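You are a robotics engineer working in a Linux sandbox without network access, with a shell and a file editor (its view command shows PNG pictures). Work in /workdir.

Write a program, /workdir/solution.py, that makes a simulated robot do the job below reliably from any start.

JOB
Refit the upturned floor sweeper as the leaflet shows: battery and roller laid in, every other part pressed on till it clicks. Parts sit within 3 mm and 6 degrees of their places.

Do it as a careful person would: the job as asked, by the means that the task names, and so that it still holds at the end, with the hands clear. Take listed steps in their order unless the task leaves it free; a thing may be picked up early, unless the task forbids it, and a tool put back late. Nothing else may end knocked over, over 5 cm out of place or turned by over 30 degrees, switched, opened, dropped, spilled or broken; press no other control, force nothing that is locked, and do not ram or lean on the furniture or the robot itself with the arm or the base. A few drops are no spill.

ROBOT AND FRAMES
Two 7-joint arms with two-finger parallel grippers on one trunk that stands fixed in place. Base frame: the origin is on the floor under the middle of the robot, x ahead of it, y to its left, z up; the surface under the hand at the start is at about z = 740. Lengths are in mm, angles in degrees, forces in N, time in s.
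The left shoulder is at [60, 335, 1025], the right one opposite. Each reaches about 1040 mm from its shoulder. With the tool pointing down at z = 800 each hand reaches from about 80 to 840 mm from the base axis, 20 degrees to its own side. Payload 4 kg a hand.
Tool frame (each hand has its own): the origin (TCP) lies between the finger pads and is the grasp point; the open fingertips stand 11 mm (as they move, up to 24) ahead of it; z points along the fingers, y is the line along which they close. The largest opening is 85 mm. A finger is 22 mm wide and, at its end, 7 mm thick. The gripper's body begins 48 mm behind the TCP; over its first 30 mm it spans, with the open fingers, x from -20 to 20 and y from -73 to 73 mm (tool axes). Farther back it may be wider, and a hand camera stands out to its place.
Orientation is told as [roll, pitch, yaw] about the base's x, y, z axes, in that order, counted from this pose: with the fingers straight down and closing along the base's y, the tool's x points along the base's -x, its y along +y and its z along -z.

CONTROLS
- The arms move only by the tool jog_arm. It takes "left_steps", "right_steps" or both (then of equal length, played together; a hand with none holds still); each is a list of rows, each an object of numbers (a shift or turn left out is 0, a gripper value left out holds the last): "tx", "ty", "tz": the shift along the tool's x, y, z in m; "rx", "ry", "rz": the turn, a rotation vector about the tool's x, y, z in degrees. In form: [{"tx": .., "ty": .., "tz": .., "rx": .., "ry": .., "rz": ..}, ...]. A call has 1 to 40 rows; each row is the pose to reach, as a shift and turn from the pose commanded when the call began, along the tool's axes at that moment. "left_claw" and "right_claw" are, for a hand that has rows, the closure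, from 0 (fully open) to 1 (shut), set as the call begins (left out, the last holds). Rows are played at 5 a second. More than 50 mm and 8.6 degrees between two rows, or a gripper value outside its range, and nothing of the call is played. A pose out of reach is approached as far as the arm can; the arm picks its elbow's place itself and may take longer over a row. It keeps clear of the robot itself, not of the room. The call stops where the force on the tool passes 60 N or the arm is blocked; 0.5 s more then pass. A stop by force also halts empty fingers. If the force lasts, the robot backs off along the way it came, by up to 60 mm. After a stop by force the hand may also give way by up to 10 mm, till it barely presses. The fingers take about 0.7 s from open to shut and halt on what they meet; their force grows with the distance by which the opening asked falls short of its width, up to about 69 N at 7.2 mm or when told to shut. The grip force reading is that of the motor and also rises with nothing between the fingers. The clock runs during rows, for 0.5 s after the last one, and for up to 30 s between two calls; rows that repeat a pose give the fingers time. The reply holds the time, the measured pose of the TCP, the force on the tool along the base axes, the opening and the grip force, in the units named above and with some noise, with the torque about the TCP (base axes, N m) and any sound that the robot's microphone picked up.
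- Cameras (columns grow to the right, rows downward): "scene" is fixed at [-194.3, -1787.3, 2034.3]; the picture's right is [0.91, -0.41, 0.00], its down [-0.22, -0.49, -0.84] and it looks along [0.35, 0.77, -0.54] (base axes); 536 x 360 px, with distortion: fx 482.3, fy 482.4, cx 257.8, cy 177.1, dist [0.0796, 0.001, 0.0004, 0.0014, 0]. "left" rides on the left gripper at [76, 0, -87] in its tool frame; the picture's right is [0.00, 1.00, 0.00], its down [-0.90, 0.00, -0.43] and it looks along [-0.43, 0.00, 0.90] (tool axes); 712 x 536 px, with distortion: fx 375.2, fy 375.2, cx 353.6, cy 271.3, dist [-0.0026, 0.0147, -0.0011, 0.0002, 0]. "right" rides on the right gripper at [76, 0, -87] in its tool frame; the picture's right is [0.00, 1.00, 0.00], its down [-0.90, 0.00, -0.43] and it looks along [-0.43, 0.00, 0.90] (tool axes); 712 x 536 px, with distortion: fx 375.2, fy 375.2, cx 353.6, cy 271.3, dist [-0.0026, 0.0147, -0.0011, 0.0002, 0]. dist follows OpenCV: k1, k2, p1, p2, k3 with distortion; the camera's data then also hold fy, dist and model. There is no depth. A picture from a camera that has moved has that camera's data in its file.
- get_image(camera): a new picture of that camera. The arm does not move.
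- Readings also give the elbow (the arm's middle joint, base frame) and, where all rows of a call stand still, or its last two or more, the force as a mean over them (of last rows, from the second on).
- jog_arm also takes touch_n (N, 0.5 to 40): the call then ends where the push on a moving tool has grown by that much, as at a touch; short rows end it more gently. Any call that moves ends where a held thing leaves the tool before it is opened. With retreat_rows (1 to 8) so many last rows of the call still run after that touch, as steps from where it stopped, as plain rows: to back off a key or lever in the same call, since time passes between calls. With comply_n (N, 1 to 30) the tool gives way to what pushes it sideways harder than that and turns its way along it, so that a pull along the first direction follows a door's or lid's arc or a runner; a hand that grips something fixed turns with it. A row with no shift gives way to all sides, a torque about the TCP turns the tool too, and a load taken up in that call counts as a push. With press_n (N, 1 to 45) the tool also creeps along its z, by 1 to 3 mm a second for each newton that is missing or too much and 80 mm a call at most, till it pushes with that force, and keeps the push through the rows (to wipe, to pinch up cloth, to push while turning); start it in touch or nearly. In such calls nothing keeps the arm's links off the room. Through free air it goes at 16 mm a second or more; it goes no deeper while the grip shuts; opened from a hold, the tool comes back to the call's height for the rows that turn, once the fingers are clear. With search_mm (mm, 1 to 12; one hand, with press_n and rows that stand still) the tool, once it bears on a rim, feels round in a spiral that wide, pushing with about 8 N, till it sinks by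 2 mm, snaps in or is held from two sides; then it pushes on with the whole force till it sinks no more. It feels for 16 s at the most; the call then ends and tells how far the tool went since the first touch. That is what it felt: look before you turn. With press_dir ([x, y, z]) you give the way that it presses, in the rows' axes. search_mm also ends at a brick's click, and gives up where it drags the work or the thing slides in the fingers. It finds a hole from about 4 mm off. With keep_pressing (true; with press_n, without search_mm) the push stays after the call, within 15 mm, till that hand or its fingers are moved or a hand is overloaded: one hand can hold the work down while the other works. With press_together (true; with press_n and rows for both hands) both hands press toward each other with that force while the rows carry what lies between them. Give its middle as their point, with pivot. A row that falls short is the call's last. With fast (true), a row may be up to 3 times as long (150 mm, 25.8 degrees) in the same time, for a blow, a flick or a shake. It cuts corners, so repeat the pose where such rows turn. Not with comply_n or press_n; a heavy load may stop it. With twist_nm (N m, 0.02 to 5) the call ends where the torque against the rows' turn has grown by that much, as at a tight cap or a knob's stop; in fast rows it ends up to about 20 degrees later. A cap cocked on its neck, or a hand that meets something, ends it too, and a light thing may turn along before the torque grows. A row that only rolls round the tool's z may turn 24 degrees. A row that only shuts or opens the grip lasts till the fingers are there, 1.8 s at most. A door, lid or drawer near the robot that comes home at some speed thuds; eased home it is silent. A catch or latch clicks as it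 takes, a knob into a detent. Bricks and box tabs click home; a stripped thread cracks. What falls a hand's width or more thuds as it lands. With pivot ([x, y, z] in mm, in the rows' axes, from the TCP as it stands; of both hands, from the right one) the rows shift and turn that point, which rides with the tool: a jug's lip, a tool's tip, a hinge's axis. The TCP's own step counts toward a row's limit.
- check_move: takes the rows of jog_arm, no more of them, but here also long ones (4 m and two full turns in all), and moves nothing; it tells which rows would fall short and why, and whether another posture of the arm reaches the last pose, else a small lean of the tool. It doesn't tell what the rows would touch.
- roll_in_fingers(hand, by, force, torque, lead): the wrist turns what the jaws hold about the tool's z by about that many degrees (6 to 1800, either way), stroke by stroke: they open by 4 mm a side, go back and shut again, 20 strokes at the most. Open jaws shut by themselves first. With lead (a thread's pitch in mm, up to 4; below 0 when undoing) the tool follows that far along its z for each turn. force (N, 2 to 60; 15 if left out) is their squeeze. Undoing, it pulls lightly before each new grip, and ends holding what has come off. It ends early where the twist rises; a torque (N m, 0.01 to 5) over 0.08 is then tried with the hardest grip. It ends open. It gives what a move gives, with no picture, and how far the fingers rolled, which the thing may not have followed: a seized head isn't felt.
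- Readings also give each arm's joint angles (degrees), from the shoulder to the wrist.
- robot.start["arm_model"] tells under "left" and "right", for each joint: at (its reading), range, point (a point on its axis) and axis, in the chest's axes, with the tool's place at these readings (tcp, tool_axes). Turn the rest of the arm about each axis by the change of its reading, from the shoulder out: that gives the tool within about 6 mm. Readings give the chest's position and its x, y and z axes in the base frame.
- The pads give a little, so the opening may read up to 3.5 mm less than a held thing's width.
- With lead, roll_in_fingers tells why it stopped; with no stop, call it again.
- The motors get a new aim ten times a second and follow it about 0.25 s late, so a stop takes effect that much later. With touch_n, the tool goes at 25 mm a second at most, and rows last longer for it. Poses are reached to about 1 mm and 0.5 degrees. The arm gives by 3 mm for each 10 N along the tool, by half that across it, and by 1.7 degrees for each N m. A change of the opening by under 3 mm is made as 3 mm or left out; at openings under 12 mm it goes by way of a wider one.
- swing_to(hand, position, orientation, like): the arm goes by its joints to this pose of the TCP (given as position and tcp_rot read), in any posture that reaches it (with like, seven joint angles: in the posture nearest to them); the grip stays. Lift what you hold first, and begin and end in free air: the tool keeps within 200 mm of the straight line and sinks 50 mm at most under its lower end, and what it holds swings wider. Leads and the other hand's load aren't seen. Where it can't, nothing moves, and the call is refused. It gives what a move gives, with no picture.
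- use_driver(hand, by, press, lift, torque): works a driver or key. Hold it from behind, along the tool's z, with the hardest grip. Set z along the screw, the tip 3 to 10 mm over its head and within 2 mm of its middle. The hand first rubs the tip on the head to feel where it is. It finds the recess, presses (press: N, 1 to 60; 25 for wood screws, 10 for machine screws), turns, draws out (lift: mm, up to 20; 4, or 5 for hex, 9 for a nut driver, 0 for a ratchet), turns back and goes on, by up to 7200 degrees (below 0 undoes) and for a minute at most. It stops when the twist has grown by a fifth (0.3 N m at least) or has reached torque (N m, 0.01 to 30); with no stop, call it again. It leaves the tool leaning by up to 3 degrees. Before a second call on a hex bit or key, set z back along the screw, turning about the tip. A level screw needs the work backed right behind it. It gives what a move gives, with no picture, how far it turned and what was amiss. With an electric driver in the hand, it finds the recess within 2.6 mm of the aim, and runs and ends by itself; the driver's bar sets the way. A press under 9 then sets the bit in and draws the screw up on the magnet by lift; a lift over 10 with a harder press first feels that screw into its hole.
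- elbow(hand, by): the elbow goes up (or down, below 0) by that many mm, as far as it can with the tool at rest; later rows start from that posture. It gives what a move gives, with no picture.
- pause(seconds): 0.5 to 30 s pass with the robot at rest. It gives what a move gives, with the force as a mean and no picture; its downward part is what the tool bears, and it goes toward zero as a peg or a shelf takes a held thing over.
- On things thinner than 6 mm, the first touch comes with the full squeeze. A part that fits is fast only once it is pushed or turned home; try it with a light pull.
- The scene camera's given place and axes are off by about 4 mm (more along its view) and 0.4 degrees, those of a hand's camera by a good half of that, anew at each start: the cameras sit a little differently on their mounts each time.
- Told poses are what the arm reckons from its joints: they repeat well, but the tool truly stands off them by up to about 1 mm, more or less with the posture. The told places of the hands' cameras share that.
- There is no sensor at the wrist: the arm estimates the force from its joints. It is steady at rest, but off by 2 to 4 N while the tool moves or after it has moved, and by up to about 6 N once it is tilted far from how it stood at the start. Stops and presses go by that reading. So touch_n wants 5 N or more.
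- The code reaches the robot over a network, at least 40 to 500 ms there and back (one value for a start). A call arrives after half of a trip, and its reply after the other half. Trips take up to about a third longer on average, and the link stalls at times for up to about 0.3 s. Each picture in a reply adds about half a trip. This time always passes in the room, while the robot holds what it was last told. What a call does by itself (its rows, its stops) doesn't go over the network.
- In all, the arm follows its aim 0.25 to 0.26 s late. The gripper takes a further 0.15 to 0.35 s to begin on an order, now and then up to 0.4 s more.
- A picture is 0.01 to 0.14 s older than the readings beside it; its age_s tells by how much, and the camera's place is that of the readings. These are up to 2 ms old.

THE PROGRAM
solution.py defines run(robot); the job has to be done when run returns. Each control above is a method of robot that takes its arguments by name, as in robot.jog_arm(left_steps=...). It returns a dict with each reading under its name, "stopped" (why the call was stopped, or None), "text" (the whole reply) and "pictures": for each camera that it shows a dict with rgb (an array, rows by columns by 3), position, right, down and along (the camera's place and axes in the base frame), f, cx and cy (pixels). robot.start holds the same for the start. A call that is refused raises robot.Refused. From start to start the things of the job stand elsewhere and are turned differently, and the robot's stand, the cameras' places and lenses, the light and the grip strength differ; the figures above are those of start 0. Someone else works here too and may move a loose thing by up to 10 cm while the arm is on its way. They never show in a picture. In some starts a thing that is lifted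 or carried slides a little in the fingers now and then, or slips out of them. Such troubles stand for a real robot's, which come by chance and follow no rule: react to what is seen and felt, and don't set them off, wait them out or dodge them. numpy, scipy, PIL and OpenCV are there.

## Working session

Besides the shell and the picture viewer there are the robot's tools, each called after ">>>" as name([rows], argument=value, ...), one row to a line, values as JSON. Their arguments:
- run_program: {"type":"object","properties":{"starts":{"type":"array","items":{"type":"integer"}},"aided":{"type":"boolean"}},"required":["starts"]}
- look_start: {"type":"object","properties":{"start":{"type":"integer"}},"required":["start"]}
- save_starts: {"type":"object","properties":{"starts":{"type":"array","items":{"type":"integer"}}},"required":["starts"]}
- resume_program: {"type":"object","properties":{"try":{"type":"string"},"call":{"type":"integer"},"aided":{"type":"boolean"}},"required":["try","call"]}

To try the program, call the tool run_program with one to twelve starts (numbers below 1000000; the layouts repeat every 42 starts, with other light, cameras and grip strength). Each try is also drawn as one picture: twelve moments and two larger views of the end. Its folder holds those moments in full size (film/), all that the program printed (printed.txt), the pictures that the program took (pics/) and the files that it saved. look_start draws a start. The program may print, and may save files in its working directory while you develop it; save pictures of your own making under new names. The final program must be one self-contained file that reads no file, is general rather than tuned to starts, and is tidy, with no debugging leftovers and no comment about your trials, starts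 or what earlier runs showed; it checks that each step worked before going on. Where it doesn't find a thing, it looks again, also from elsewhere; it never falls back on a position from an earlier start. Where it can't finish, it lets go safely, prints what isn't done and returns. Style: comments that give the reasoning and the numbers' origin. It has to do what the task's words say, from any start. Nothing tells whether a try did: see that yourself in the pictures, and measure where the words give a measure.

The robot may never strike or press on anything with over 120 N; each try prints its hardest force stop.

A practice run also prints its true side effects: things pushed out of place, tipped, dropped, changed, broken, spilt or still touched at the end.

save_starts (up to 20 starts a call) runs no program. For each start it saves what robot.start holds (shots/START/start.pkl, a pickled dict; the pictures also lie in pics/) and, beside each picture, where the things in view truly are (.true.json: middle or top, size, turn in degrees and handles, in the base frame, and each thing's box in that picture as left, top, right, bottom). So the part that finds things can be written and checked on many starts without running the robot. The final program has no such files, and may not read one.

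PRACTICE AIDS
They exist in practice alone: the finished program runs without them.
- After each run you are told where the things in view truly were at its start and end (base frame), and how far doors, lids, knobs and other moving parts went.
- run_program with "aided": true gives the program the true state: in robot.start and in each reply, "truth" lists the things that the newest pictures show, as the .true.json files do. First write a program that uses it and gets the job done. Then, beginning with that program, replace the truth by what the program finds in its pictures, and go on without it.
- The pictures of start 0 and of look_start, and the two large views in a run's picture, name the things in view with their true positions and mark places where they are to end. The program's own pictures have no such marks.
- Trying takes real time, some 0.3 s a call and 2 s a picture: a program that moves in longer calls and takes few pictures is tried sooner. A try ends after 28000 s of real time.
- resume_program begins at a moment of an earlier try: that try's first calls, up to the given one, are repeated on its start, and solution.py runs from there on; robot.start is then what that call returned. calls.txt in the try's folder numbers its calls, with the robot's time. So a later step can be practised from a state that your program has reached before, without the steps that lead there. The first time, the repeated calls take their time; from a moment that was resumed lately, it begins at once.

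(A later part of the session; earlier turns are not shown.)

```bash
cd /workdir && ls && ls src dev tmp | head -100 && wc -l src/*.py && cat dev/build.sh
```

```text
dev
pics
runs
shots
solution.py
src
start0
tmp
dev:
build.sh
cam0.py
dsum.py
ed.py
kin0.py
lib0.py
log.py
mc.py
mkscenes.py
mkx.py
mont.py
moved.py
mv0.py
odd.sh
peek.py
sh.sh
side.py
sum.py
t1.py
t10.py
t11.py
t12.py
t13.py
t14.py
t15.py
t16.py
t17.py
t18.py
t19.py
t2.py
t20.py
t21.py
t22.py
t23.py
t24.py
t25.py
t26.py
t27.py
t28.py
t29.py
t3.py
t30.py
t31.py
t32.py
t33.py
t34.py
t35.py
t36.py
t37.py
t38.py
t39.py
t4.py
t40.py
t41.py
t42.py
t43.py
t44.py
t45.py
t46.py
t47.py
t48.py
t49.py
t5.py
t50.py
t51.py
t52.py
t53.py
t54.py
t55.py
t56.py
t57.py
t58.py
t59.py
t6.py
t60.py
t61.py
t7.py
t8.py
t9.py
tab.py
tab2.py
tools.py
x1.py
x2.py
x3.py
x4.py
x5.py
x6.py
x_drop.py
x_flip.py
x_sweeper.py

src:
p0_head.py
p1_geom.py
p2_models.py
p3_vision.py
p4_search.py
p5_arm.py
    22 src/p0_head.py
   188 src/p1_geom.py
   129 src/p2_models.py
   251 src/p3_vision.py
   315 src/p4_search.py
   158 src/p5_arm.py
   276 src/p6_grips.py
   198 src/p7_scene.py
   524 src/p8_job.py
  2061 total
#!/bin/bash
# dev build: with logging; "final": without
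cd /workdir
if [ "$1" = final ]; then cat src/p*.py | grep -v '# DEV$' > solution.py; else cat src/p*.py dev/log.py $1 > solution.py; fi
python -m pyflakes solution.py 2>/dev/null; python -c "compile(open('solution.py').read(),'s','exec')"; wc -l solution.py
```

```bash
cd /workdir && cat src/p0*.py src/p1_geom.py src/p2_models.py
```

```text
"""Refit the upturned floor sweeper in the leaflet's order: battery, cover, roller, guard, drives, castor, brushes.

The hand cameras survey the table, and each thing is found by fitting a measured model to the
edges in their pictures. A part is measured again close up, picked (and set down turned, if no
grip suits both ends of its way), lined up over its seat while the other hand's camera watches,
and lowered in by touch. All but the battery and the roller are then pressed with the fingertips
till they are heard to click. Each step is checked: a part that has been moved, has slipped or
sits askew is looked for again and started over.

Lengths are in mm and angles in degrees; poses are 4 x 4 matrices, in the base frame unless told otherwise.
"""
import functools
import itertools
import re
from contextlib import suppress
from dataclasses import dataclass, field

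import cv2
import numpy as np
from scipy.linalg import block_diag
from scipy.spatial import ConvexHull
from scipy.spatial.transform import Rotation

# ----------------------------------------------------------------------------
# Geometry: poses, convex solids, and models that can be fitted to pictures.
# ----------------------------------------------------------------------------
X, Y, Z = np.eye(3)
DOWN = np.diag([-1.0, 1.0, -1.0, 1.0])  # the tool at roll = pitch = yaw = 0
RANDOM = np.random.default_rng(0)  # for sampling surfaces and for the search's guesses


def unit(v):
    v = np.asarray(v, float)
    return v / np.maximum(np.linalg.norm(v, axis=-1, keepdims=True), 1e-12)


def pose(position=(0, 0, 0), rotation=np.eye(3)):
    T = np.eye(4)
    T[:3, :3], T[:3, 3] = rotation, position
    return T


def shift(x=0.0, y=0.0, z=0.0):
    return pose((x, y, z))


def turn(axis, degrees):
    return pose(rotation=cv2.Rodrigues(unit(axis) * np.radians(degrees))[0])


def inv(T):
    return pose(-T[:3, :3].T @ T[:3, 3], T[:3, :3].T)


def apply(T, points):
    return points @ T[:3, :3].T + T[:3, 3]


def nudged(T, step):
    """T moved by step[:3] and turned about its own origin by step[3:] (radians)."""
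    return pose(T[:3, 3] + step[:3], cv2.Rodrigues(np.array(step[3:], float))[0] @ T[:3, :3])


def offset(A, B):
    """The step that takes A to B, in the form that nudged() takes."""
    return np.r_[B[:3, 3] - A[:3, 3], Rotation.from_matrix(B[:3, :3] @ A[:3, :3].T).as_rotvec()]


def apart(A, B):
    """Distance and angle between two poses."""
    step = offset(A, B)
    return np.linalg.norm(step[:3]), np.degrees(np.linalg.norm(step[3:]))


def angle(a, b):
    return np.degrees(np.arccos(np.clip(unit(a) @ unit(b), -1, 1)))


def heading(v):
    return np.degrees(np.arctan2(v[1], v[0]))


def wrap(degrees):
    return (degrees + 180) % 360 - 180


def swing(a, b):
    """The shortest turn that takes direction a to direction b."""
    axis = np.cross(a, b)
    if np.linalg.norm(axis) < 1e-9:
        axis = np.cross(a, X if abs(unit(a)[0]) < 0.9 else Y)
    return turn(axis, angle(a, b))


def box(x, y, z, foot=0.0, head=0.0):
    """Corners of a box. x and y are half sizes or ranges; foot and head are its chamfers."""
    (x0, x1), (y0, y1) = ((-v, v) if np.isscalar(v) else v for v in (x, y))
    levels = ((z[0], foot), (z[0] + foot, 0), (z[1] - head, 0), (z[1], head))
    return np.array([(a, b, h) for h, c in levels for a in (x0 + c, x1 - c) for b in (y0 + c, y1 - c)])


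def lathe(profile, sides=32):
    """Corners of a body turned about z from (radius, height) pairs."""
    a = np.arange(sides) * 2 * np.pi / sides
    return np.array([(r * np.cos(t), r * np.sin(t), h) for r, h in profile for t in a])


def circle(x, y, radius):
    return lathe([(radius, 0)], int(np.clip(2.5 * radius, 16, 180))) + (x, y, 0)


def rectangle(x, y, half_x, half_y):
    return np.array([(x + a * half_x, y + b * half_y, 0) for a, b in ((-1, -1), (1, -1), (1, 1), (-1, 1))])


def along_edge(a, b, spacing):
    n = max(1, round(np.linalg.norm(b - a) / spacing))
    return a + (b - a) * ((np.arange(n) + 0.5) / n)[:, None], (b - a) / n


class Solid:
    """A union of convex pieces, each given by its corners."""

    def __init__(self, pieces):
        self.hulls = [ConvexHull(corners) for corners in pieces]
        planes = [np.unique(h.equations.round(5), axis=0) for h in self.hulls]
        self.first = np.cumsum([0] + [len(p) for p in planes[:-1]])
        self.normals, self.offsets = np.vstack(planes)[:, :3], np.vstack(planes)[:, 3]
        self.corners = np.vstack([h.points[h.vertices] for h in self.hulls])

    def piece_distances(self, points):
        return np.maximum.reduceat(points @ self.normals.T + self.offsets, self.first, axis=1)

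    def distance(self, points):
        """Signed distance; off a corner it errs on the near side."""
        return self.piece_distances(points).min(1)

    def hides(self, points, eye, grow=-0.2):
        """Which of the points' sight lines to the eye pass through the solid."""
        near = points @ self.normals.T + (self.offsets - grow)
        far = self.normals @ eye + (self.offsets - grow)
        cut = near / np.where(near == far, 1e-9, near - far)
        enter = np.where(near > 0, np.where(far > 0, 2.0, cut), 0.0)
        leave = np.where((near <= 0) & (far > 0), cut, 1.0)
        return (np.maximum.reduceat(enter, self.first, axis=1)
                < np.minimum.reduceat(leave, self.first, axis=1)).any(1)


class Model(Solid):
    """A solid with coloured pieces and the edges that a camera can see on it.

    Twins are the turns that leave its shape as it is. Lines are closed outlines drawn on its top.
    A peg is the length under its origin that can stand in a hole. Its edges are sampled as points
    with a step along the edge, its faces as patches with a normal and a colour. A piece with no
    colour is a tuft of bristles: it shows in pictures, but gives way to whatever it meets.
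    """

    def __init__(self, pieces, twins, lines=(), peg=0.0, spacing=3.0, edges=True):
        super().__init__([corners for _, corners in pieces])
        self.twins, self.peg = twins, peg
        self.colours = sorted({colour for colour, _ in pieces if colour})
        self.middle = apply(np.mean(twins, 0), (self.corners.min(0) + self.corners.max(0)) / 2)
        self.radius = np.linalg.norm(self.corners - self.middle, axis=1).max()
        firm = Solid([corners for colour, corners in pieces if colour])
        self.corners = firm.corners
        samples, patches = [], []
        for index, ((colour, _), hull) in enumerate(zip(pieces, self.hulls)):
            normals = hull.equations[:, :3]
            for face, corners in enumerate(hull.simplices):
                for k, other in enumerate(hull.neighbors[face]):
                    if edges and other > face and normals[face] @ normals[other] < 0.9999:
                        points, step = along_edge(*hull.points[np.delete(corners, k)], spacing)
                        samples += [(p, step, normals[face], normals[other], index) for p in points]
            triangles = hull.points[hull.simplices]
            area = np.linalg.norm(np.cross(*(triangles[:, 1:] - triangles[:, :1]).swapaxes(0, 1)), axis=1) / 2
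            for face in RANDOM.choice(len(area), int(area.sum() / spacing ** 2 / 2) + 1, p=area / area.sum()):
                patches.append((RANDOM.dirichlet([1, 1, 1]) @ triangles[face], normals[face], colour))
        for line in lines:
            for a, b in zip(line, np.roll(line, -1, 0)):
                points, step = along_edge(a, b, spacing)
                samples += [(p, step, Z, Z, -1) for p in points]
        points, steps, side_a, side_b, owner = map(np.array, zip(*samples))
        # A bend of over 50 degrees shows as a line; a gentler one only as an outline.
        sharp = (np.einsum("ij,ij->i", side_a, side_b) < 0.64) | (owner < 0)
        # No edge shows where it is buried in another piece or where a face runs on flush past it.
        buried, flush = True, False
        for a, b in ((side_a, side_b), (side_b, side_a)):
            onward = unit(b - a * np.einsum("ij,ij->i", a, b)[:, None])
            buried &= self.distance(points - 0.3 * onward + 0.3 * a) < 0
            flush |= ((self.distance(points + 0.6 * onward - 0.1 * a) < 0)
                      & (self.distance(points + 0.6 * onward + 0.1 * a) > 0) & sharp)
        keep = (owner < 0) | ~(buried | flush)
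        self.points, self.steps, self.sharp = points[keep], steps[keep], sharp[keep]
        self.side_a, self.side_b = side_a[keep], side_b[keep]
        points, normals, colours = map(np.array, zip(*patches))
        keep = (self.distance(points + 0.3 * normals) > 0.1) & (colours != "")
        self.patches, self.patch_normals, self.patch_colours = points[keep], normals[keep], colours[keep]
        self.surface = np.vstack([self.points[firm.distance(self.points) < 0.1], self.patches, self.corners])

    def seen_edges(self, eye):
        """Indices of the edge samples that show from the eye (in the model's frame)."""
        sight = eye - self.points
        a, b = (np.einsum("ij,ij->i", side, sight) > 0 for side in (self.side_a, self.side_b))
        index = np.flatnonzero((a != b) | (a & self.sharp))
        return index[~self.hides(self.points[index], eye)]

    def seen_patches(self, eye):
        sight = unit(eye - self.patches)
        index = np.flatnonzero(np.einsum("ij,ij->i", self.patch_normals, sight) > 0.3)
        return index[~self.hides(self.patches[index], eye)]


# ----------------------------------------------------------------------------
# The things of the job, as measured in close pictures from several sides.
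# ----------------------------------------------------------------------------
def rounded_slab(x, half_y, z, radius):
    """Corners of a slab that spans the range x, with its upright edges rounded."""
    arc = np.radians(np.arange(0, 91, 30))
    return np.array([(end + sx * radius * (np.cos(a) - 1), sy * (half_y + radius * (np.sin(a) - 1)), h)
                     for end, sx in zip(x, (-1, 1)) for sy in (-1, 1) for a in arc for h in z])


def stem(radius, length):
    return lathe([(radius, 0), (radius, 3 - length), (radius - 1.4, -length)], 16)


def tuft(k):
    """The two pieces of a side brush's k-th arm, which rises by 7 degrees."""
    T = turn(Z, 90 + 120 * k) @ shift(z=5.5) @ turn(Y, 83)
    return [("teal", apply(T, lathe([(2, 11), (2, 25.5)], 12))),
            ("", apply(T, lathe([(1.3, 25.5), (4, 46)], 12) * (0.5, 1, 1)))]


def wedge(ridge):
    """The room that the standing leaflet takes up, with its top edge at y = ridge."""
    return np.array([(x, y, z) for x in (-210, 210) for y, z in ((-99, 0), (96, 0), (ridge, 262))])


def turns(count, axis=Z):
    return [turn(axis, 360 * k / count) for k in range(count)]


ALONG_X = turn(Y, 90)
AXLE = shift(z=33) @ ALONG_X  # of a drive unit's wheel

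BATTERY = Model([("blue", box(36, 19, (0, 26), 2.5)), ("white", box(15, 4, (26, 35.5)))], turns(2))
COVER = Model([("grey", box(36, 19, (-6, 0), 2.0)), ("grey", box(43, 25, (0, 3), 0.8, 0.8)),
               ("grey", box(19, 5.7, (2, 12.8), head=0.8))], turns(2), peg=6)
ROLLER = Model([("orange", apply(ALONG_X, lathe([(16.7, -69), (16.7, 69)], 24))),
                ("grey", box((69, 79), 14, (-8, 8))), ("grey", box((-79, -69), 14, (-8, 8)))],
               [a @ b for a in turns(2) for b in turns(2, X)])
GUARD = Model([("teal", apply(T, corners)) for T in turns(2) for corners in (
    box(71, (18.5, 28.5), (0, 9)),
    np.vstack([rounded_slab((75, 85), 28.5, (0, 9), 4), box((71, 75), 28.5, (0, 9))]),
    stem(3, 7) + (55, 24.5, 0))], turns(2), peg=7)
DRIVE = Model([("grey", box(21, 43, (0, 35), 3.0)),
               ("grey", apply(AXLE, lathe([(26, -9.5), (28, -7.5), (28, 7.5), (26, 9.5)]))),
               ("grey", apply(AXLE, lathe([(18.5, -10), (18.5, 10)])))], turns(2))
CASTOR = Model([("grey", lathe([(17, 0), (17, 11.5)])),
                ("white", lathe([(13 * np.cos(a), 11 + 13 * np.sin(a))
                                 for a in np.radians([0, 18, 36, 54, 71, 88])], 20)),
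                ("grey", stem(4, 14))], turns(24), [circle(0, 0, 13.1) + 11.5 * Z], peg=14, spacing=2.0)
BRUSH = Model([("teal", lathe([(12.7, 0), (12.7, 12)])), ("grey", stem(4, 10))] + tuft(0) + tuft(1) + tuft(2),
              turns(3), peg=10, spacing=2.0)

# The sweeper's frame lies in the middle of its upturned floor, with y toward the castor.
SWEEPER_RADIUS, SWEEPER_HEIGHT = 150.0, 70.0
TROUGH = np.array([(sx * x, -14 + sx * y, 0) for sx in (1, -1)
                   for x, y in ((70.5, -20), (70.5, -14.5), (79.5, -14.5), (79.5, 14.5), (70.5, 14.5), (70.5, 20))])
WELLS = [(rectangle(0, 60, 36.5, 19.5), 42), (rectangle(0, -14, 79.5, 14.5), 16), (rectangle(0, -14, 70.5, 20), 29),
         (rectangle(113, 0, 21.5, 43.5), 35), (rectangle(-113, 0, 21.5, 43.5), 35)]  # outline, depth


class Sweeper(Model):
    hollows = Solid([np.vstack([outline + 3 * Z, outline - depth * Z]) for outline, depth in WELLS])

    def hides(self, points, eye, grow=-0.2):
        """What lies in a well shows through its mouth."""
        mouth = points + (eye - points) * (points[:, 2:] / (points[:, 2:] - eye[2])).clip(0)
        shows = (self.hollows.distance(points) < 1) & (self.hollows.distance(mouth) < 0.3)
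        return super().hides(points, eye, grow) & ~shows


SWEEPER = Sweeper(
    [("white", lathe([(SWEEPER_RADIUS, 0), (SWEEPER_RADIUS, -SWEEPER_HEIGHT)], 48))], turns(1),
    [circle(0, 0, SWEEPER_RADIUS), circle(0, 121, 4.5), rectangle(0, 60, 36.5, 19.5), TROUGH,
     rectangle(0, -92, 52, 27.5), circle(55, 10.5, 3.5), circle(-55, -38.5, 3.5)]
    + [line for s in (-1, 1) for line in (
        rectangle(113 * s, 0, 21.5, 43.5), rectangle(42 * s, 120, 9, 6), rectangle(122 * s, 66, 4, 7),
        circle(90 * s, 88, 11), circle(90 * s, 88, 7.5), circle(90 * s, 88, 4.5),
        circle(60 * s, 45, 3), circle(122 * s, -60, 3), circle(85 * s, -100, 3))],
    spacing=4.0, edges=False)
BOARD = Model([("wood", rounded_slab((-100, 100), 145, (0, 18), 10))], turns(2), spacing=8.0)
LEAFLET = Model([("white", wedge(44))], turns(1), spacing=8.0)  # a page that leans back on a leg
TABLE = 740.0  # the stated height of the work surface


# ----------------------------------------------------------------------------
# The hand, in the tool's frame, measured with the other hand's camera.
# ----------------------------------------------------------------------------
OPENING = 85.0  # the stated largest opening


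def fingertip(width):
    """How far the fingertips stand ahead of the TCP.

    The fingers swing on 57.5 mm links, which gives the stated 11 mm (open) to 24 mm (shut).
    """
    return np.sqrt(57.5 ** 2 - (width / 2 - 5.5) ** 2) - 33.0


def finger_pieces(width):
    """Each finger's pad (22 mm wide and 7 thick, as stated), the pad's holder and its three links."""
    w, tip = width / 2, fingertip(width)
    knuckle = np.array([(58 + 6 * w / 42.5, -64 - 23 * w / 42.5)])  # the outer link's upper end

    def link(half_x, ends, thick):
        return np.array([(x, y + dy, z + dz) for x in (-half_x, half_x) for y, z in ends
                         for dy in (-thick, thick) for dz in (-thick, thick)])

    one = [box(11, (w, w + 7), (tip - 38, tip)),
           box(8, (w + 7, w + 13), (tip - 38, tip - 6)),
           link(14, [(w + 7, tip - 45), (w + 23, tip - 50)], 7),
           link(14, [(w + 23, tip - 50), knuckle[0]], 7),
           link(19, [(w + 8, tip - 47), (13, -80)], 6)]
    return [corners * (1, side, 1) for side in (1, -1) for corners in one]


HAND_PIECES = [np.vstack([box(20, 22, (-100, -48)), box(20, 42, (-100, -80))]),  # palm
               lathe([(39, -100), (39, -240)], 12),                              # gripper body and wrist
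               box((-57, -33), 19, (-125, -82)),                                 # box on its back
               np.vstack([box((62, 97), 15, (-118, -84)), box((35, 40), 8, (-130, -115))]),  # hand camera
               box((35, 80), 48, (-176, -134)),                                  # the wrist's own camera
               lathe([(52, -240), (52, -355)], 12)]


@functools.cache
def hand_solid(width, pieces=len(HAND_PIECES)):
    return Solid(finger_pieces(width) + HAND_PIECES[:pieces])
```

```bash
cd /workdir && cat src/p5_arm.py src/p6_grips.py
```

```text
# ----------------------------------------------------------------------------
# One arm: what it can reach, and its moves.
# ----------------------------------------------------------------------------
class Trouble(Exception):
    """A step did not go as planned."""


class Lost(Trouble):
    """A part is not where it was thought to be, or needs a fresh look."""


def lean(axis):
    """The tool pointing along the axis, with no spin."""
    return swing(-Z, axis) @ DOWN


def spin(T):
    """The tool's yaw once it is swung back to point straight down."""
    return heading((swing(T[:3, 2], -Z) @ T @ DOWN)[:3, 0])


def between(A, B, spun, step=40.0, bow=0 * X):
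    """Poses from A to B, within a row's limits (50 mm, 8.6 degrees), spinning by `spun` and bowed by a vector."""
    turned = abs(spun) + 1.3 * angle(A[:3, 2], B[:3, 2])
    count = int(np.ceil(max(1, (apart(A, B)[0] + 2 * np.linalg.norm(bow)) / step, turned / 7.5)))
    return [shift(*(A + t * (B - A))[:3, 3] + 4 * t * (1 - t) * bow) @ lean((A + t * (B - A))[:3, 2])
            @ turn(-Z, spin(A) + t * spun) for t in np.arange(1, count + 1) / count]


def straight(A, B, step=40.0):
    return between(A, B, wrap(spin(B) - spin(A)), step)


class Arm:
    def __init__(self, robot, side):
        self.robot, self.side, self.sign = robot, side, 1 if side == "left" else -1
        model = robot.start["arm_model"][side]
        shoulder, elbow, wrist = np.array(model["point"])[1::2]
        self.shoulder = shoulder + robot.start["chest position"]
        links = np.diff([shoulder, elbow, wrist, model["tcp"]], axis=0)
        self.upper, self.fore, self.hand = np.linalg.norm(links, axis=1)
        self.limits = np.array(model["range"])[:, 1]
        self.sounds = []
        self.read(robot.start)
        self.camera = Camera(robot.start["pictures"][side], self.tool)
        self.aim = self.tool
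        self.held = self.hold = None  # the thing in its fingers, and that thing's pose in the tool's frame

    def read(self, reply):
        def reading(name):
            return np.array(reply[f"{self.side}_{name}"], float)

        turned = Rotation.from_euler("xyz", reading("tcp_rot"), degrees=True).as_matrix()
        self.tool = pose(reading("position"), turned) @ DOWN
        self.width, self.force, self.elbow = float(reading("width")), reading("contact_force"), reading("elbow")
        self.joints = reading("joint angles")
        self.roll = self.joints[4] + self.joints[6]
        self.reply = reply
        self.sounds += re.findall(r"\w+", str(reply.get("heard", "")))

    def command(self, control, **arguments):
        try:
            self.read(control(**arguments))
        except self.robot.Refused as refusal:
            raise Trouble(f"the {self.side} arm refused a move: {refusal}") from None

    def tangled(self):
        """Whether the shoulder or the wrist has flipped over, so that a joint would soon run into its stop."""
        return (abs(self.joints[[0, 2, 4]]) > (110, 135, 135)).any()

    def posture(self, tools):
        """For tool poses: the least angle left to a joint's limit, and the wrist's roll.

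        The arm picks its elbow's place itself, and can be relied on to find one 5 to 35 degrees
        outward of straight up. The roll is the sum of joints 5 and 7.
        """
        reach = tools[:, :3, 3] - self.hand * tools[:, :3, 2] - self.shoulder
        span, line = np.linalg.norm(reach, axis=1, keepdims=True), unit(reach)
        foot = (self.upper ** 2 - self.fore ** 2 + span ** 2) / (2 * span)
        height = np.sqrt((self.upper ** 2 - foot ** 2).clip(1e-6))
        up = unit(Z - line[:, 2:] * line)
        out = np.radians([5, 20, 35])[:, None, None]
        elbow = foot * line + height * (np.cos(out) * up + np.sin(out) * self.sign * np.cross(up, line))
        fore = unit(reach - elbow)
        hinge = unit(np.cross(elbow, fore))
        wrist = np.stack([np.cross(hinge, fore), hinge, fore], 2) @ (tools[:, :3, :3] * (-1, -1, 1))
        j4, j6 = np.degrees(np.arccos(np.clip([(unit(elbow) * fore).sum(2), wrist[..., 2, 2]], -1, 1)))
        j5 = self.sign * np.degrees(np.arctan2(wrist[..., 1, 2], wrist[..., 0, 2]))
        j7 = self.sign * np.degrees(np.arctan2(wrist[..., 2, 1], -wrist[..., 2, 0]))
        # The elbow is kept 15 degrees bent, and the wrist off its straight and its folded-back postures.
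        margin = np.min([self.limits[3] - j4, j4 - 15, self.limits[5] - j6, j6, 115 - abs(j5),
                         self.limits[6] - abs(j7)], axis=0) - [[5], [0], [5]]
        best = margin.argmax(0), np.arange(len(tools))
        return margin[best], (j5 + j7)[best]

    def upright(self, tool):
        """The pose with the tool pointing down, or leaning outward as far as its reach needs."""
        outward = unit((tool[:3, 3] - self.shoulder) * (1, 1, 0))
        tools = np.array([shift(*tool[:3, 3]) @ lean(slope * outward - Z) @ turn(-Z, spin(tool))
                          for slope in (0, 0.2, 0.4, 0.7)])
        return tools[self.posture(tools)[0].clip(None, 15).argmax()]

    def ways_to(self, goal):
        """Paths to the goal: straight or bowed toward the shoulder, and also by way of upright poses.

        Between two leaning poses the wrist could straighten and flip over. Each path spins the way
        that keeps the last joint off its stops.
        """
        inward = unit((self.shoulder - (self.tool + goal)[:3, 3] / 2) * (1, 1, 0)) * min(apart(self.tool, goal)[0], 500)
        for first, last in (self.tool, goal), (self.upright(self.tool), self.upright(goal)):
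            rolls = self.posture(np.array([self.tool, first, last]))[1]
            wanted = self.sign * (self.roll - rolls[0] + rolls[1] - rolls[2])
            for bow in 0, 0.16, 0.32:
                middle = between(first, last, wanted + wrap(spin(last) - spin(first) - wanted), 30, bow * inward)
                yield middle if first is self.tool else straight(self.tool, first) + middle + straight(last, goal)

    def rows(self, path):
        """Rows for a path. They count from the measured pose, so the arm's steady error cancels."""
        axes = self.aim[:3, :3]
        steps = [np.r_[s[:3] @ axes / 1000, np.degrees(s[3:] @ axes)] for s in (offset(self.tool, T) for T in path)]
        return [dict(zip(("tx", "ty", "tz", "rx", "ry", "rz"), map(float, step))) for step in steps]

    def jog(self, path, width=None, **options):
        """Play a path, with the fingers set to a width. False if something stopped it."""
        if width is not None:
            options[f"{self.side}_claw"] = float(np.clip(1 - width / OPENING, 0, 1))
        if "press_dir" in options:
            options["press_dir"] = [float(v) for v in options["press_dir"] @ self.aim[:3, :3]]
        while path:
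            # A call takes 40 rows, and a row's turn has to stay under a half turn.
            count = len(list(itertools.takewhile(lambda T: apart(self.tool, T)[1] < 165, path[:40])))
            aim = nudged(self.aim, offset(self.tool, path[count - 1]))
            self.command(self.robot.jog_arm, **{f"{self.side}_steps": self.rows(path[:count])}, **options)
            gap = apart(self.tool, path[count - 1])
            short = gap[0] > 12 or gap[1] > 4  # far more than the stated 1 mm and 0.5 degrees, or the arm's lag
            dropped = (short or self.reply["stopped"] or "press_n" in options
                       or any("arm can" in key for key in self.reply))
            self.aim = self.tool if dropped else aim  # after such calls the robot, too, counts from where it stands
            if self.reply["stopped"] or (short and "press_n" not in options):
                return False
            path = path[count:]
        return True

    def swing(self, goal):
        """Go by the joints to a pose, in the usual posture: elbow up and bent, joints 1, 3 and 5 near their middles."""
        angles = Rotation.from_matrix((goal @ DOWN)[:3, :3]).as_euler("xyz", degrees=True)
        self.command(self.robot.swing_to, hand=self.side, position=goal[:3, 3].tolist(), orientation=angles.tolist(),
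                     like=[-15, 20, 0, 85, 0, 80, 110])
        self.aim = self.tool

    def look(self):
        picture = self.robot.get_image(camera=self.side)["pictures"][self.side]
        view = View(picture, self.camera, self.width)
        view.n = self.robot._n  # DEV
        self.tool = view.tool  # newer than the last reading, and the arm has settled meanwhile
        return view


# ----------------------------------------------------------------------------
# Grips: where the fingers can take a part, and where the hand then has room.
# ----------------------------------------------------------------------------
GAP = 4.0  # between pad and part while the fingers go in or out


def cloud(pieces, spacing):
    """The corners of convex pieces, and points on their edges about `spacing` apart."""
    corners, between_corners = [], []
    for hull in map(ConvexHull, pieces):
        corners.append(hull.points[hull.vertices])
        for triangle in hull.points[hull.simplices]:
            between_corners += [along_edge(a, b, spacing / 2)[0] for a, b in zip(triangle, np.roll(triangle, 1, 0))]
    points = np.vstack(corners + between_corners)
    return np.float32(points[np.unique(np.round(points / spacing), axis=0, return_index=True)[1]])


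@functools.cache
def hand_cloud(width):
    """Points on the fingers' ends, and on the rest of the hand."""
    pieces = finger_pieces(width)
    return cloud(pieces[:2] + pieces[5:7], 5), cloud(pieces[2:5] + pieces[7:] + HAND_PIECES, 16)


def clearance(poses, points, terrain, radius):
    """For each pose, the least height of the points over the terrain around them."""
    poses = np.float32(poses)
    world = (poses[:, :3, :3].reshape(-1, 3) @ points.T).reshape(len(poses), 3, len(points)) + poses[:, :3, 3:]
    return (world[:, 2] - terrain.under(world.swapaxes(1, 2), radius)).min(1)


def room(tools, width, terrain):
    """How far the hand could sink at each pose, less 1 mm for the fingers' ends and 6 for the rest."""
    ends, rest = hand_cloud(round(width))
    spare = clearance(tools, ends, terrain, 2) - 1
    free = spare >= 0
    spare[free] = np.minimum(spare[free], clearance(tools[free], rest, terrain, 12) - 6)
    return spare


@dataclass(eq=False)
class Part:
    """A kind of part: its seats in the sweeper's frame, and how it can be handled."""

    name: str
    model: Model
    seats: list
    pinches: list            # pairs of opposite faces: middle, closing direction, width, and a cost if the pair is poor
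    rests: list              # directions that can point up when it stands on the bare mat
    push: tuple = None       # where fingertips can press it home, if it is of the kind that clicks
    drops: tuple = (0,)      # heights over its seat from which it may slide in, where the fingers can't follow
    twins: list = None       # turns that make no difference in its seat; by default the model's
    leans: list = ()         # its rests if it lies on its back: from a steep lean it drops upright
    mixups: list = ()        # moves to poses that a picture hardly tells from the true one

    def __post_init__(self):
        self.twins = np.array(self.twins or self.model.twins)

    def lookalikes(self, T):
        if self.model is ROLLER:  # it rests on one of its twelve flats, or between two chocks on a corner
            T = T @ turn(X, -heading(T[2, 2:0:-1]))
        return [T @ move for move in self.mixups]

    def error(self, T, seat):
        """How far the part at T is off a seat: sideways (at the sweeper's floor), upward, in tilt and in yaw."""
        T = min((inv(seat) @ T @ twin for twin in self.twins), key=lambda T: apart(T, np.eye(4))[1])
        aside = apply(T, -self.seats[0][2, 3] * Z)[:2]
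        yaw = abs(heading(T[:3, 0])) * (self.model is not CASTOR)  # the castor is round
        return np.array([np.linalg.norm(aside), T[2, 3], angle(T[:3, 2], Z), yaw])

    def grips(self):
        """The tool's poses in the part's frame, with the width and the cost of each.

        A grip costs more the less of the pads it covers and the farther they are from the part's middle.
        """
        plane = np.array([(x, 0, z) for x in np.arange(-45, 45, 1.5) for z in np.arange(-45, 45, 1.5)])
        grips = []
        for middle, axis, width, *poor in self.pinches:
            frame = shift(*middle) @ swing(Y, axis)
            touched = [plane[abs(self.model.distance(apply(frame, plane + side * width / 2 * Y))) < 0.3]
                       for side in (1, -1)]
            for slant in range(0, 360, 15):
                x, y, z = apply(inv(frame @ turn(Y, slant)), self.model.surface).T
                contacts = [apply(turn(Y, -slant), points) for points in touched]
                weight = apply(inv(frame @ turn(Y, slant)), self.model.middle)
                ranked = []
                for aside, depth in itertools.product((0, -7, 7), (-4, -2, 0, 1.5, 3, 4.5, 7, 10, 13, 17, 22)):
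                    # A finger is 22 wide, up to 13 thick and 38 long; behind it the links spread out.
                    in_way = ((abs(x - aside) < 12) & (z < depth + 1)
                              & (abs(y) > width / 2 + 0.6) & (abs(y) < width / 2 + GAP + 14))
                    pads = [c[(abs(c[:, 0] - aside) < 10) & (c[:, 2] < depth - 0.5) & (c[:, 2] > depth - 35)]
                            for c in contacts]
                    area = 1.5 ** 2 * min(map(len, pads))
                    if area > 12 and not (in_way | (abs(x - aside) < 24) & (z < depth - 40)).any():
                        lever = np.linalg.norm(np.vstack(pads).mean(0) - weight)
                        ranked.append((150 / area + lever / 20 + abs(aside) / 10 + sum(poor), aside, depth))
                for cost, aside, depth in ranked:
                    # A shallower grip is only worth keeping if no other one is as shallow and better.
                    if all(other[0] >= cost for other in ranked if other[1] == aside and other[2] < depth):
                        tool = frame @ turn(Y, slant) @ shift(aside, 0, depth - fingertip(width))
                        grips += [(tool @ half_turn, width, cost) for half_turn in turns(2)]
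        return tuple(map(np.array, zip(*grips)))

    def holds(self, T, arms, terrain):
        """For the part at T: the cost of each grip, by arm, twin and grip. It is infinite where it can't be."""
        grips, widths, _ = self.grips
        tools = ((T @ self.twins)[:, None] @ grips).reshape(-1, 4, 4)
        costs = np.full((len(arms), len(tools)), np.inf)
        for width in set(widths):  # the tool may lean by up to 63 degrees: beyond that the wrist nears the table
            index = np.flatnonzero((np.tile(widths, len(self.twins)) == width) & (tools[:, 2, 2] < -0.45))
            costs[:, index] = strain(tools[index], width, arms, terrain)
        return costs.reshape(len(arms), len(self.twins), -1)


def strain(tools, width, arms, terrain):
    """What it costs each arm to stand at each tool pose: lean, lack of room, joints near limits, reaching across."""
    spare = room(tools, width + 2 * GAP, terrain)
    free = np.flatnonzero(spare >= 0)
    spare = np.minimum(spare[free], room(tools[free], width, terrain))
    costs = np.full((len(arms), len(tools)), np.inf)
    for row, arm in zip(costs, arms):
        margin, roll = arm.posture(tools[free])
        cost = (6 * (1 + tools[free, 2, 2]) + 2 * abs(tools[free, 2, 1]) + 1 / (1 + spare.clip(0))
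                + (20 - margin).clip(0) / 5 + (roll / 200) ** 2 + (-arm.sign * tools[free, 1, 3]).clip(0) / 100)
        row[free] = np.where((margin > 2) & (spare >= 0), cost, np.inf)
    return costs


def flip(height):
    """The move that turns a part over about that height."""
    return shift(z=2 * height) @ turn(X, 180)


def leaning(*axes):
    """Directions that point up when a part leans steeply about one of the axes, or lies on its back."""
    return [turn(axis, tilt)[:3, 2] for axis in axes for tilt in (60, 70)] + [-Z]


PICK = 8.0   # the cost of one more pick, on the scale of the costs of grips and postures
POOR = 20.0  # the cost of a grip on an edge, a stem or an arm: it is only for fetching a fallen part
FLATS, CORNERS = ([turn(X, first + 30 * k)[:3, 2] for k in range(6)] for first in (0, 15))  # round the roller
PARTS = [  # in the leaflet's order
    Part("battery", BATTERY, [shift(0, 60, -42)],
         [((0, 0, 31), Y, 8), ((0, 0, 31), X, 30), ((0, 0, 13), Y, 38), ((0, 0, 13), X, 72), ((0, 0, 17.75), Z, 35.5),
          ((0, 11, 13), Z, 26, POOR), ((26, 0, 13), Z, 26, POOR)],
         [Z, Y, X], drops=(0, 8, 16)),
    Part("battery cover", COVER, [shift(0, 60, 0)],
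         [((0, 0, 8), Y, 11.4), ((0, 0, 8), X, 38), ((0, 0, 1.5), Y, 50), ((0, 0, -3), Y, 38),
          ((0, 0, -3), X, 72, POOR), ((0, 14, -1.5), Z, 9, POOR), ((29, 0, -1.5), Z, 9, POOR)],
         [Z], (0, 0, 12.8), leans=leaning(X, Y)),
    Part("roller", ROLLER, [shift(0, -14, -8)],
         [((x, 0, 0), axis, 33.4) for axis in FLATS for x in (0, -30, 30)]
         + [((0, 0, 0), axis, 33.4, 4) for axis in CORNERS],
         FLATS, drops=(11,), twins=turns(2, X), mixups=turns(24, X)[:12]),
    Part("roller guard", GUARD, [shift(0, -14, 0)],
         [((0, 0, 4.5), Y, 57), ((35, 0, 4.5), Y, 57), ((0, 23.5, 4.5), Y, 10), ((0, 23.5, 4.5), Z, 9, POOR)],
         [Z], (55, 23.5, 9), leans=leaning(Y), mixups=[flip(4.5)]),
    Part("drive unit", DRIVE, [shift(side * 113, 0, -35) for side in (1, -1)],
         [((0, 0, 46), X, 20), ((0, 0, 20), X, 42), ((0, 0, 30.5), Z, 61), ((0, 0, 37), Y, 55.4),
          ((15, 0, 17.5), Z, 35, POOR)],
         [Z, Y, X], (0, 0, 61)),
    Part("ball castor", CASTOR, [shift(0, 121, 0)], [((0, 0, 5.75), Y, 34), ((0, 0, -7), Y, 8, POOR)],
         [unit((1, 0, 1))], (0, 0, 24), leans=[X, unit((1, 0, 1))],
         mixups=[shift(z=6) @ turn(axis, 14) @ shift(z=-6) for axis in (X, Y, -X, -Y)]),
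    Part("side brush", BRUSH, [shift(side * 90, 88, 0) for side in (1, -1)],
         [((0, 0, 6), X, 25.4), ((0, -8, 6), Z, 12, POOR), ((0, 0, -5), X, 8, POOR), ((0, 19, 7.8), X, 4, POOR)],
         [], (0, 0, 12), leans=leaning(X, -X)),
]


def placings(model, ups, spots):
    """Poses of a model on the mat: at each spot, with each of these directions up, in twelve yaws."""
    poses = [shift(*spot) @ turn(Z, yaw) @ swing(up, Z) @ shift(*-model.middle)
             for spot in spots for up in ups for yaw in range(0, 360, 30)]
    return [shift(z=TABLE - apply(T, model.corners)[:, 2].min()) @ T for T in poses]


def route(part, start, seat, spots, arms, terrain, failed=()):
    """The first leg of the cheapest way from a pose to the seat, if any: the arm, its grip and width, the part's goal.

    Where no grip suits both ends, the part is set down on the mat in between, turned as needed.
    Grips like those that have failed (within 8 degrees) cost more.
    """
    grips, widths, quality = part.grips
    for grip, width in failed:
        alike = (grips[:, :3, 2] @ (part.twins @ grip)[:, :3, 2].T).max(1) > 0.99
        quality = quality + 3 * (alike & (widths == width))

    def holds(T):
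        return part.holds(T, arms, terrain)

    first = holds(start)
    goals = [shift(z=drop) @ seat for drop in part.drops]
    arrivals = np.array([holds(goal).min(1) + drop / 4 for goal, drop in zip(goals, part.drops)])
    if not np.isfinite(first.min()):
        return None
    if (first.min(1) + quality + arrivals).min() > 2 * PICK:
        lying = placings(part.model, part.leans if part.leans and start[2, 2] < -0.5 else part.rests, spots)
        if lying:
            there = np.array([holds(T).min(1) + (apart(start, T)[0] + apart(T, seat)[0]) / 600 for T in lying])
            onward = arrivals.min(0)
            for _ in range(3):
                through = there + (there + quality + onward).min((1, 2), keepdims=True) + PICK
                onward = np.minimum(onward, through.min(0))
            goals, arrivals = goals + lying, np.vstack([arrivals, through])
    if spots and not np.isfinite((first.min(1) + arrivals).min()):
        # With no whole way in sight, it is fetched out to open mat and let drop from as nearly upright as can be.
        up = start[2, :3]
        ups = [turn(np.cross(up, Z), by)[:3, :3] @ up for by in np.arange(0, angle(up, Z) + 1, 15)]
        goals = placings(part.model, ups, spots[:2])
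        arrivals = np.array([holds(T).min(1) + angle(T[:3, 2], Z) / 5 for T in goals])
    total = first.min(1) + quality + arrivals
    if not np.isfinite(total.min()):
        return None
    goal, arm, grip = np.unravel_index(total.argmin(), total.shape)
    return arms[arm], part.twins[first[arm, :, grip].argmin()] @ grips[grip], widths[grip], goals[goal]


@functools.cache
def stances():
    """Poses of the shut hand, leaning every way, with its fingertips standing on the origin."""
    tools = [turn(Z, bearing) @ turn(Y, slant) @ DOWN @ turn(Z, yaw) @ shift(z=-fingertip(0))
             for slant in (8, 22, 38, 55) for bearing in range(0, 360, 30) for yaw in range(0, 360, 30)]
    return np.array([shift(z=-apply(T, hand_cloud(0)[0])[:, 2].min()) @ T for T in tools])


def slides(part, T, terrain, mat, arms):
    """Straight slides of the part at T that meet nothing and end on the table: (worth, direction, length).

    A slide is worth more the more grips and room it opens up, for a pushed part also turns and strays.
    """
    body, middle = apply(T, part.model.surface), apply(T, part.model.middle)
    foot = body[:, 2].min()
    around = cv2.distanceTransform(np.uint8(terrain.height < foot + 3), cv2.DIST_L2, 3)
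    for bearing in range(0, 360, 15):
        way = turn(Z, bearing)[:3, 0]
        for length in range(10, 151, 10):
            moved, end = body + length * way, middle + length * way
            ground = terrain.under(end, -10)
            if (terrain.under(moved, -2) - moved[:, 2]).max() > 2 or ground < foot - 20:  # a board is 18 high
                break
            if length in (20, 40, 70, 110, 150) and (ground > TABLE or abs(mat - end)[:, :2].max(1).min() < 3):
                grips = np.isfinite(part.holds(shift(*length * way) @ T, arms, terrain)).sum()
                before, after = (min(around[tuple((p[:2] - terrain.CORNER).astype(int))], 100) for p in (middle, end))
                if grips or after > before + 10:
                    yield 3 * np.log1p(grips) + 10 * (grips > 0) + after / 10 - length / 50, way, length


def best_push(part, T, others, mat, arms):
    """The push with the shut fingertips that best frees the part at T, if any: the arm, its first pose and its shift."""
    terrain, occupied = Terrain(others), Terrain(others + [(part.model, T)])
    middle = apply(T, part.model.middle)
    body = apply(T, part.model.surface) - middle
    best, least = None, np.inf
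    for worth, way, length in sorted(slides(part, T, terrain, mat, arms), key=lambda slide: -slide[0]):
        across = np.cross(Z, way)
        # The fingertips start 17 mm behind the part. Low down and in line with its middle, they neither tip
        # nor turn it; but in a tight spot they may have to push off the middle, or from over a board.
        for aside, height in itertools.product((0, 0.25, -0.25), (5, 23)):
            line = aside * np.ptp(body @ across)
            met = body[(abs(body @ across - line) < 12) & (body[:, 2] > body[:, 2].min() + height + 2)]
            cost = 16 * abs(aside) + height / 6 - worth
            if cost > least or not len(met):
                continue
            tip = middle + ((met @ way).min() - 17) * way + line * across + (body[:, 2].min() + height) * Z
            tools, step = shift(*tip) @ stances(), (length + 10) * way
            costs = cost + strain(tools, 0, arms, occupied)
            free = np.flatnonzero(np.isfinite(costs).any(0))
            costs[:, free] += np.mean([strain(shift(*k / 4 * step) @ tools[free], 0, arms, terrain) for k in (1, 2, 3, 4)], 0)
            if costs.min() < least:
                arm, index = np.unravel_index(costs.argmin(), costs.shape)
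                best, least = (arms[arm], tools[index], step), costs.min()
    return best
```

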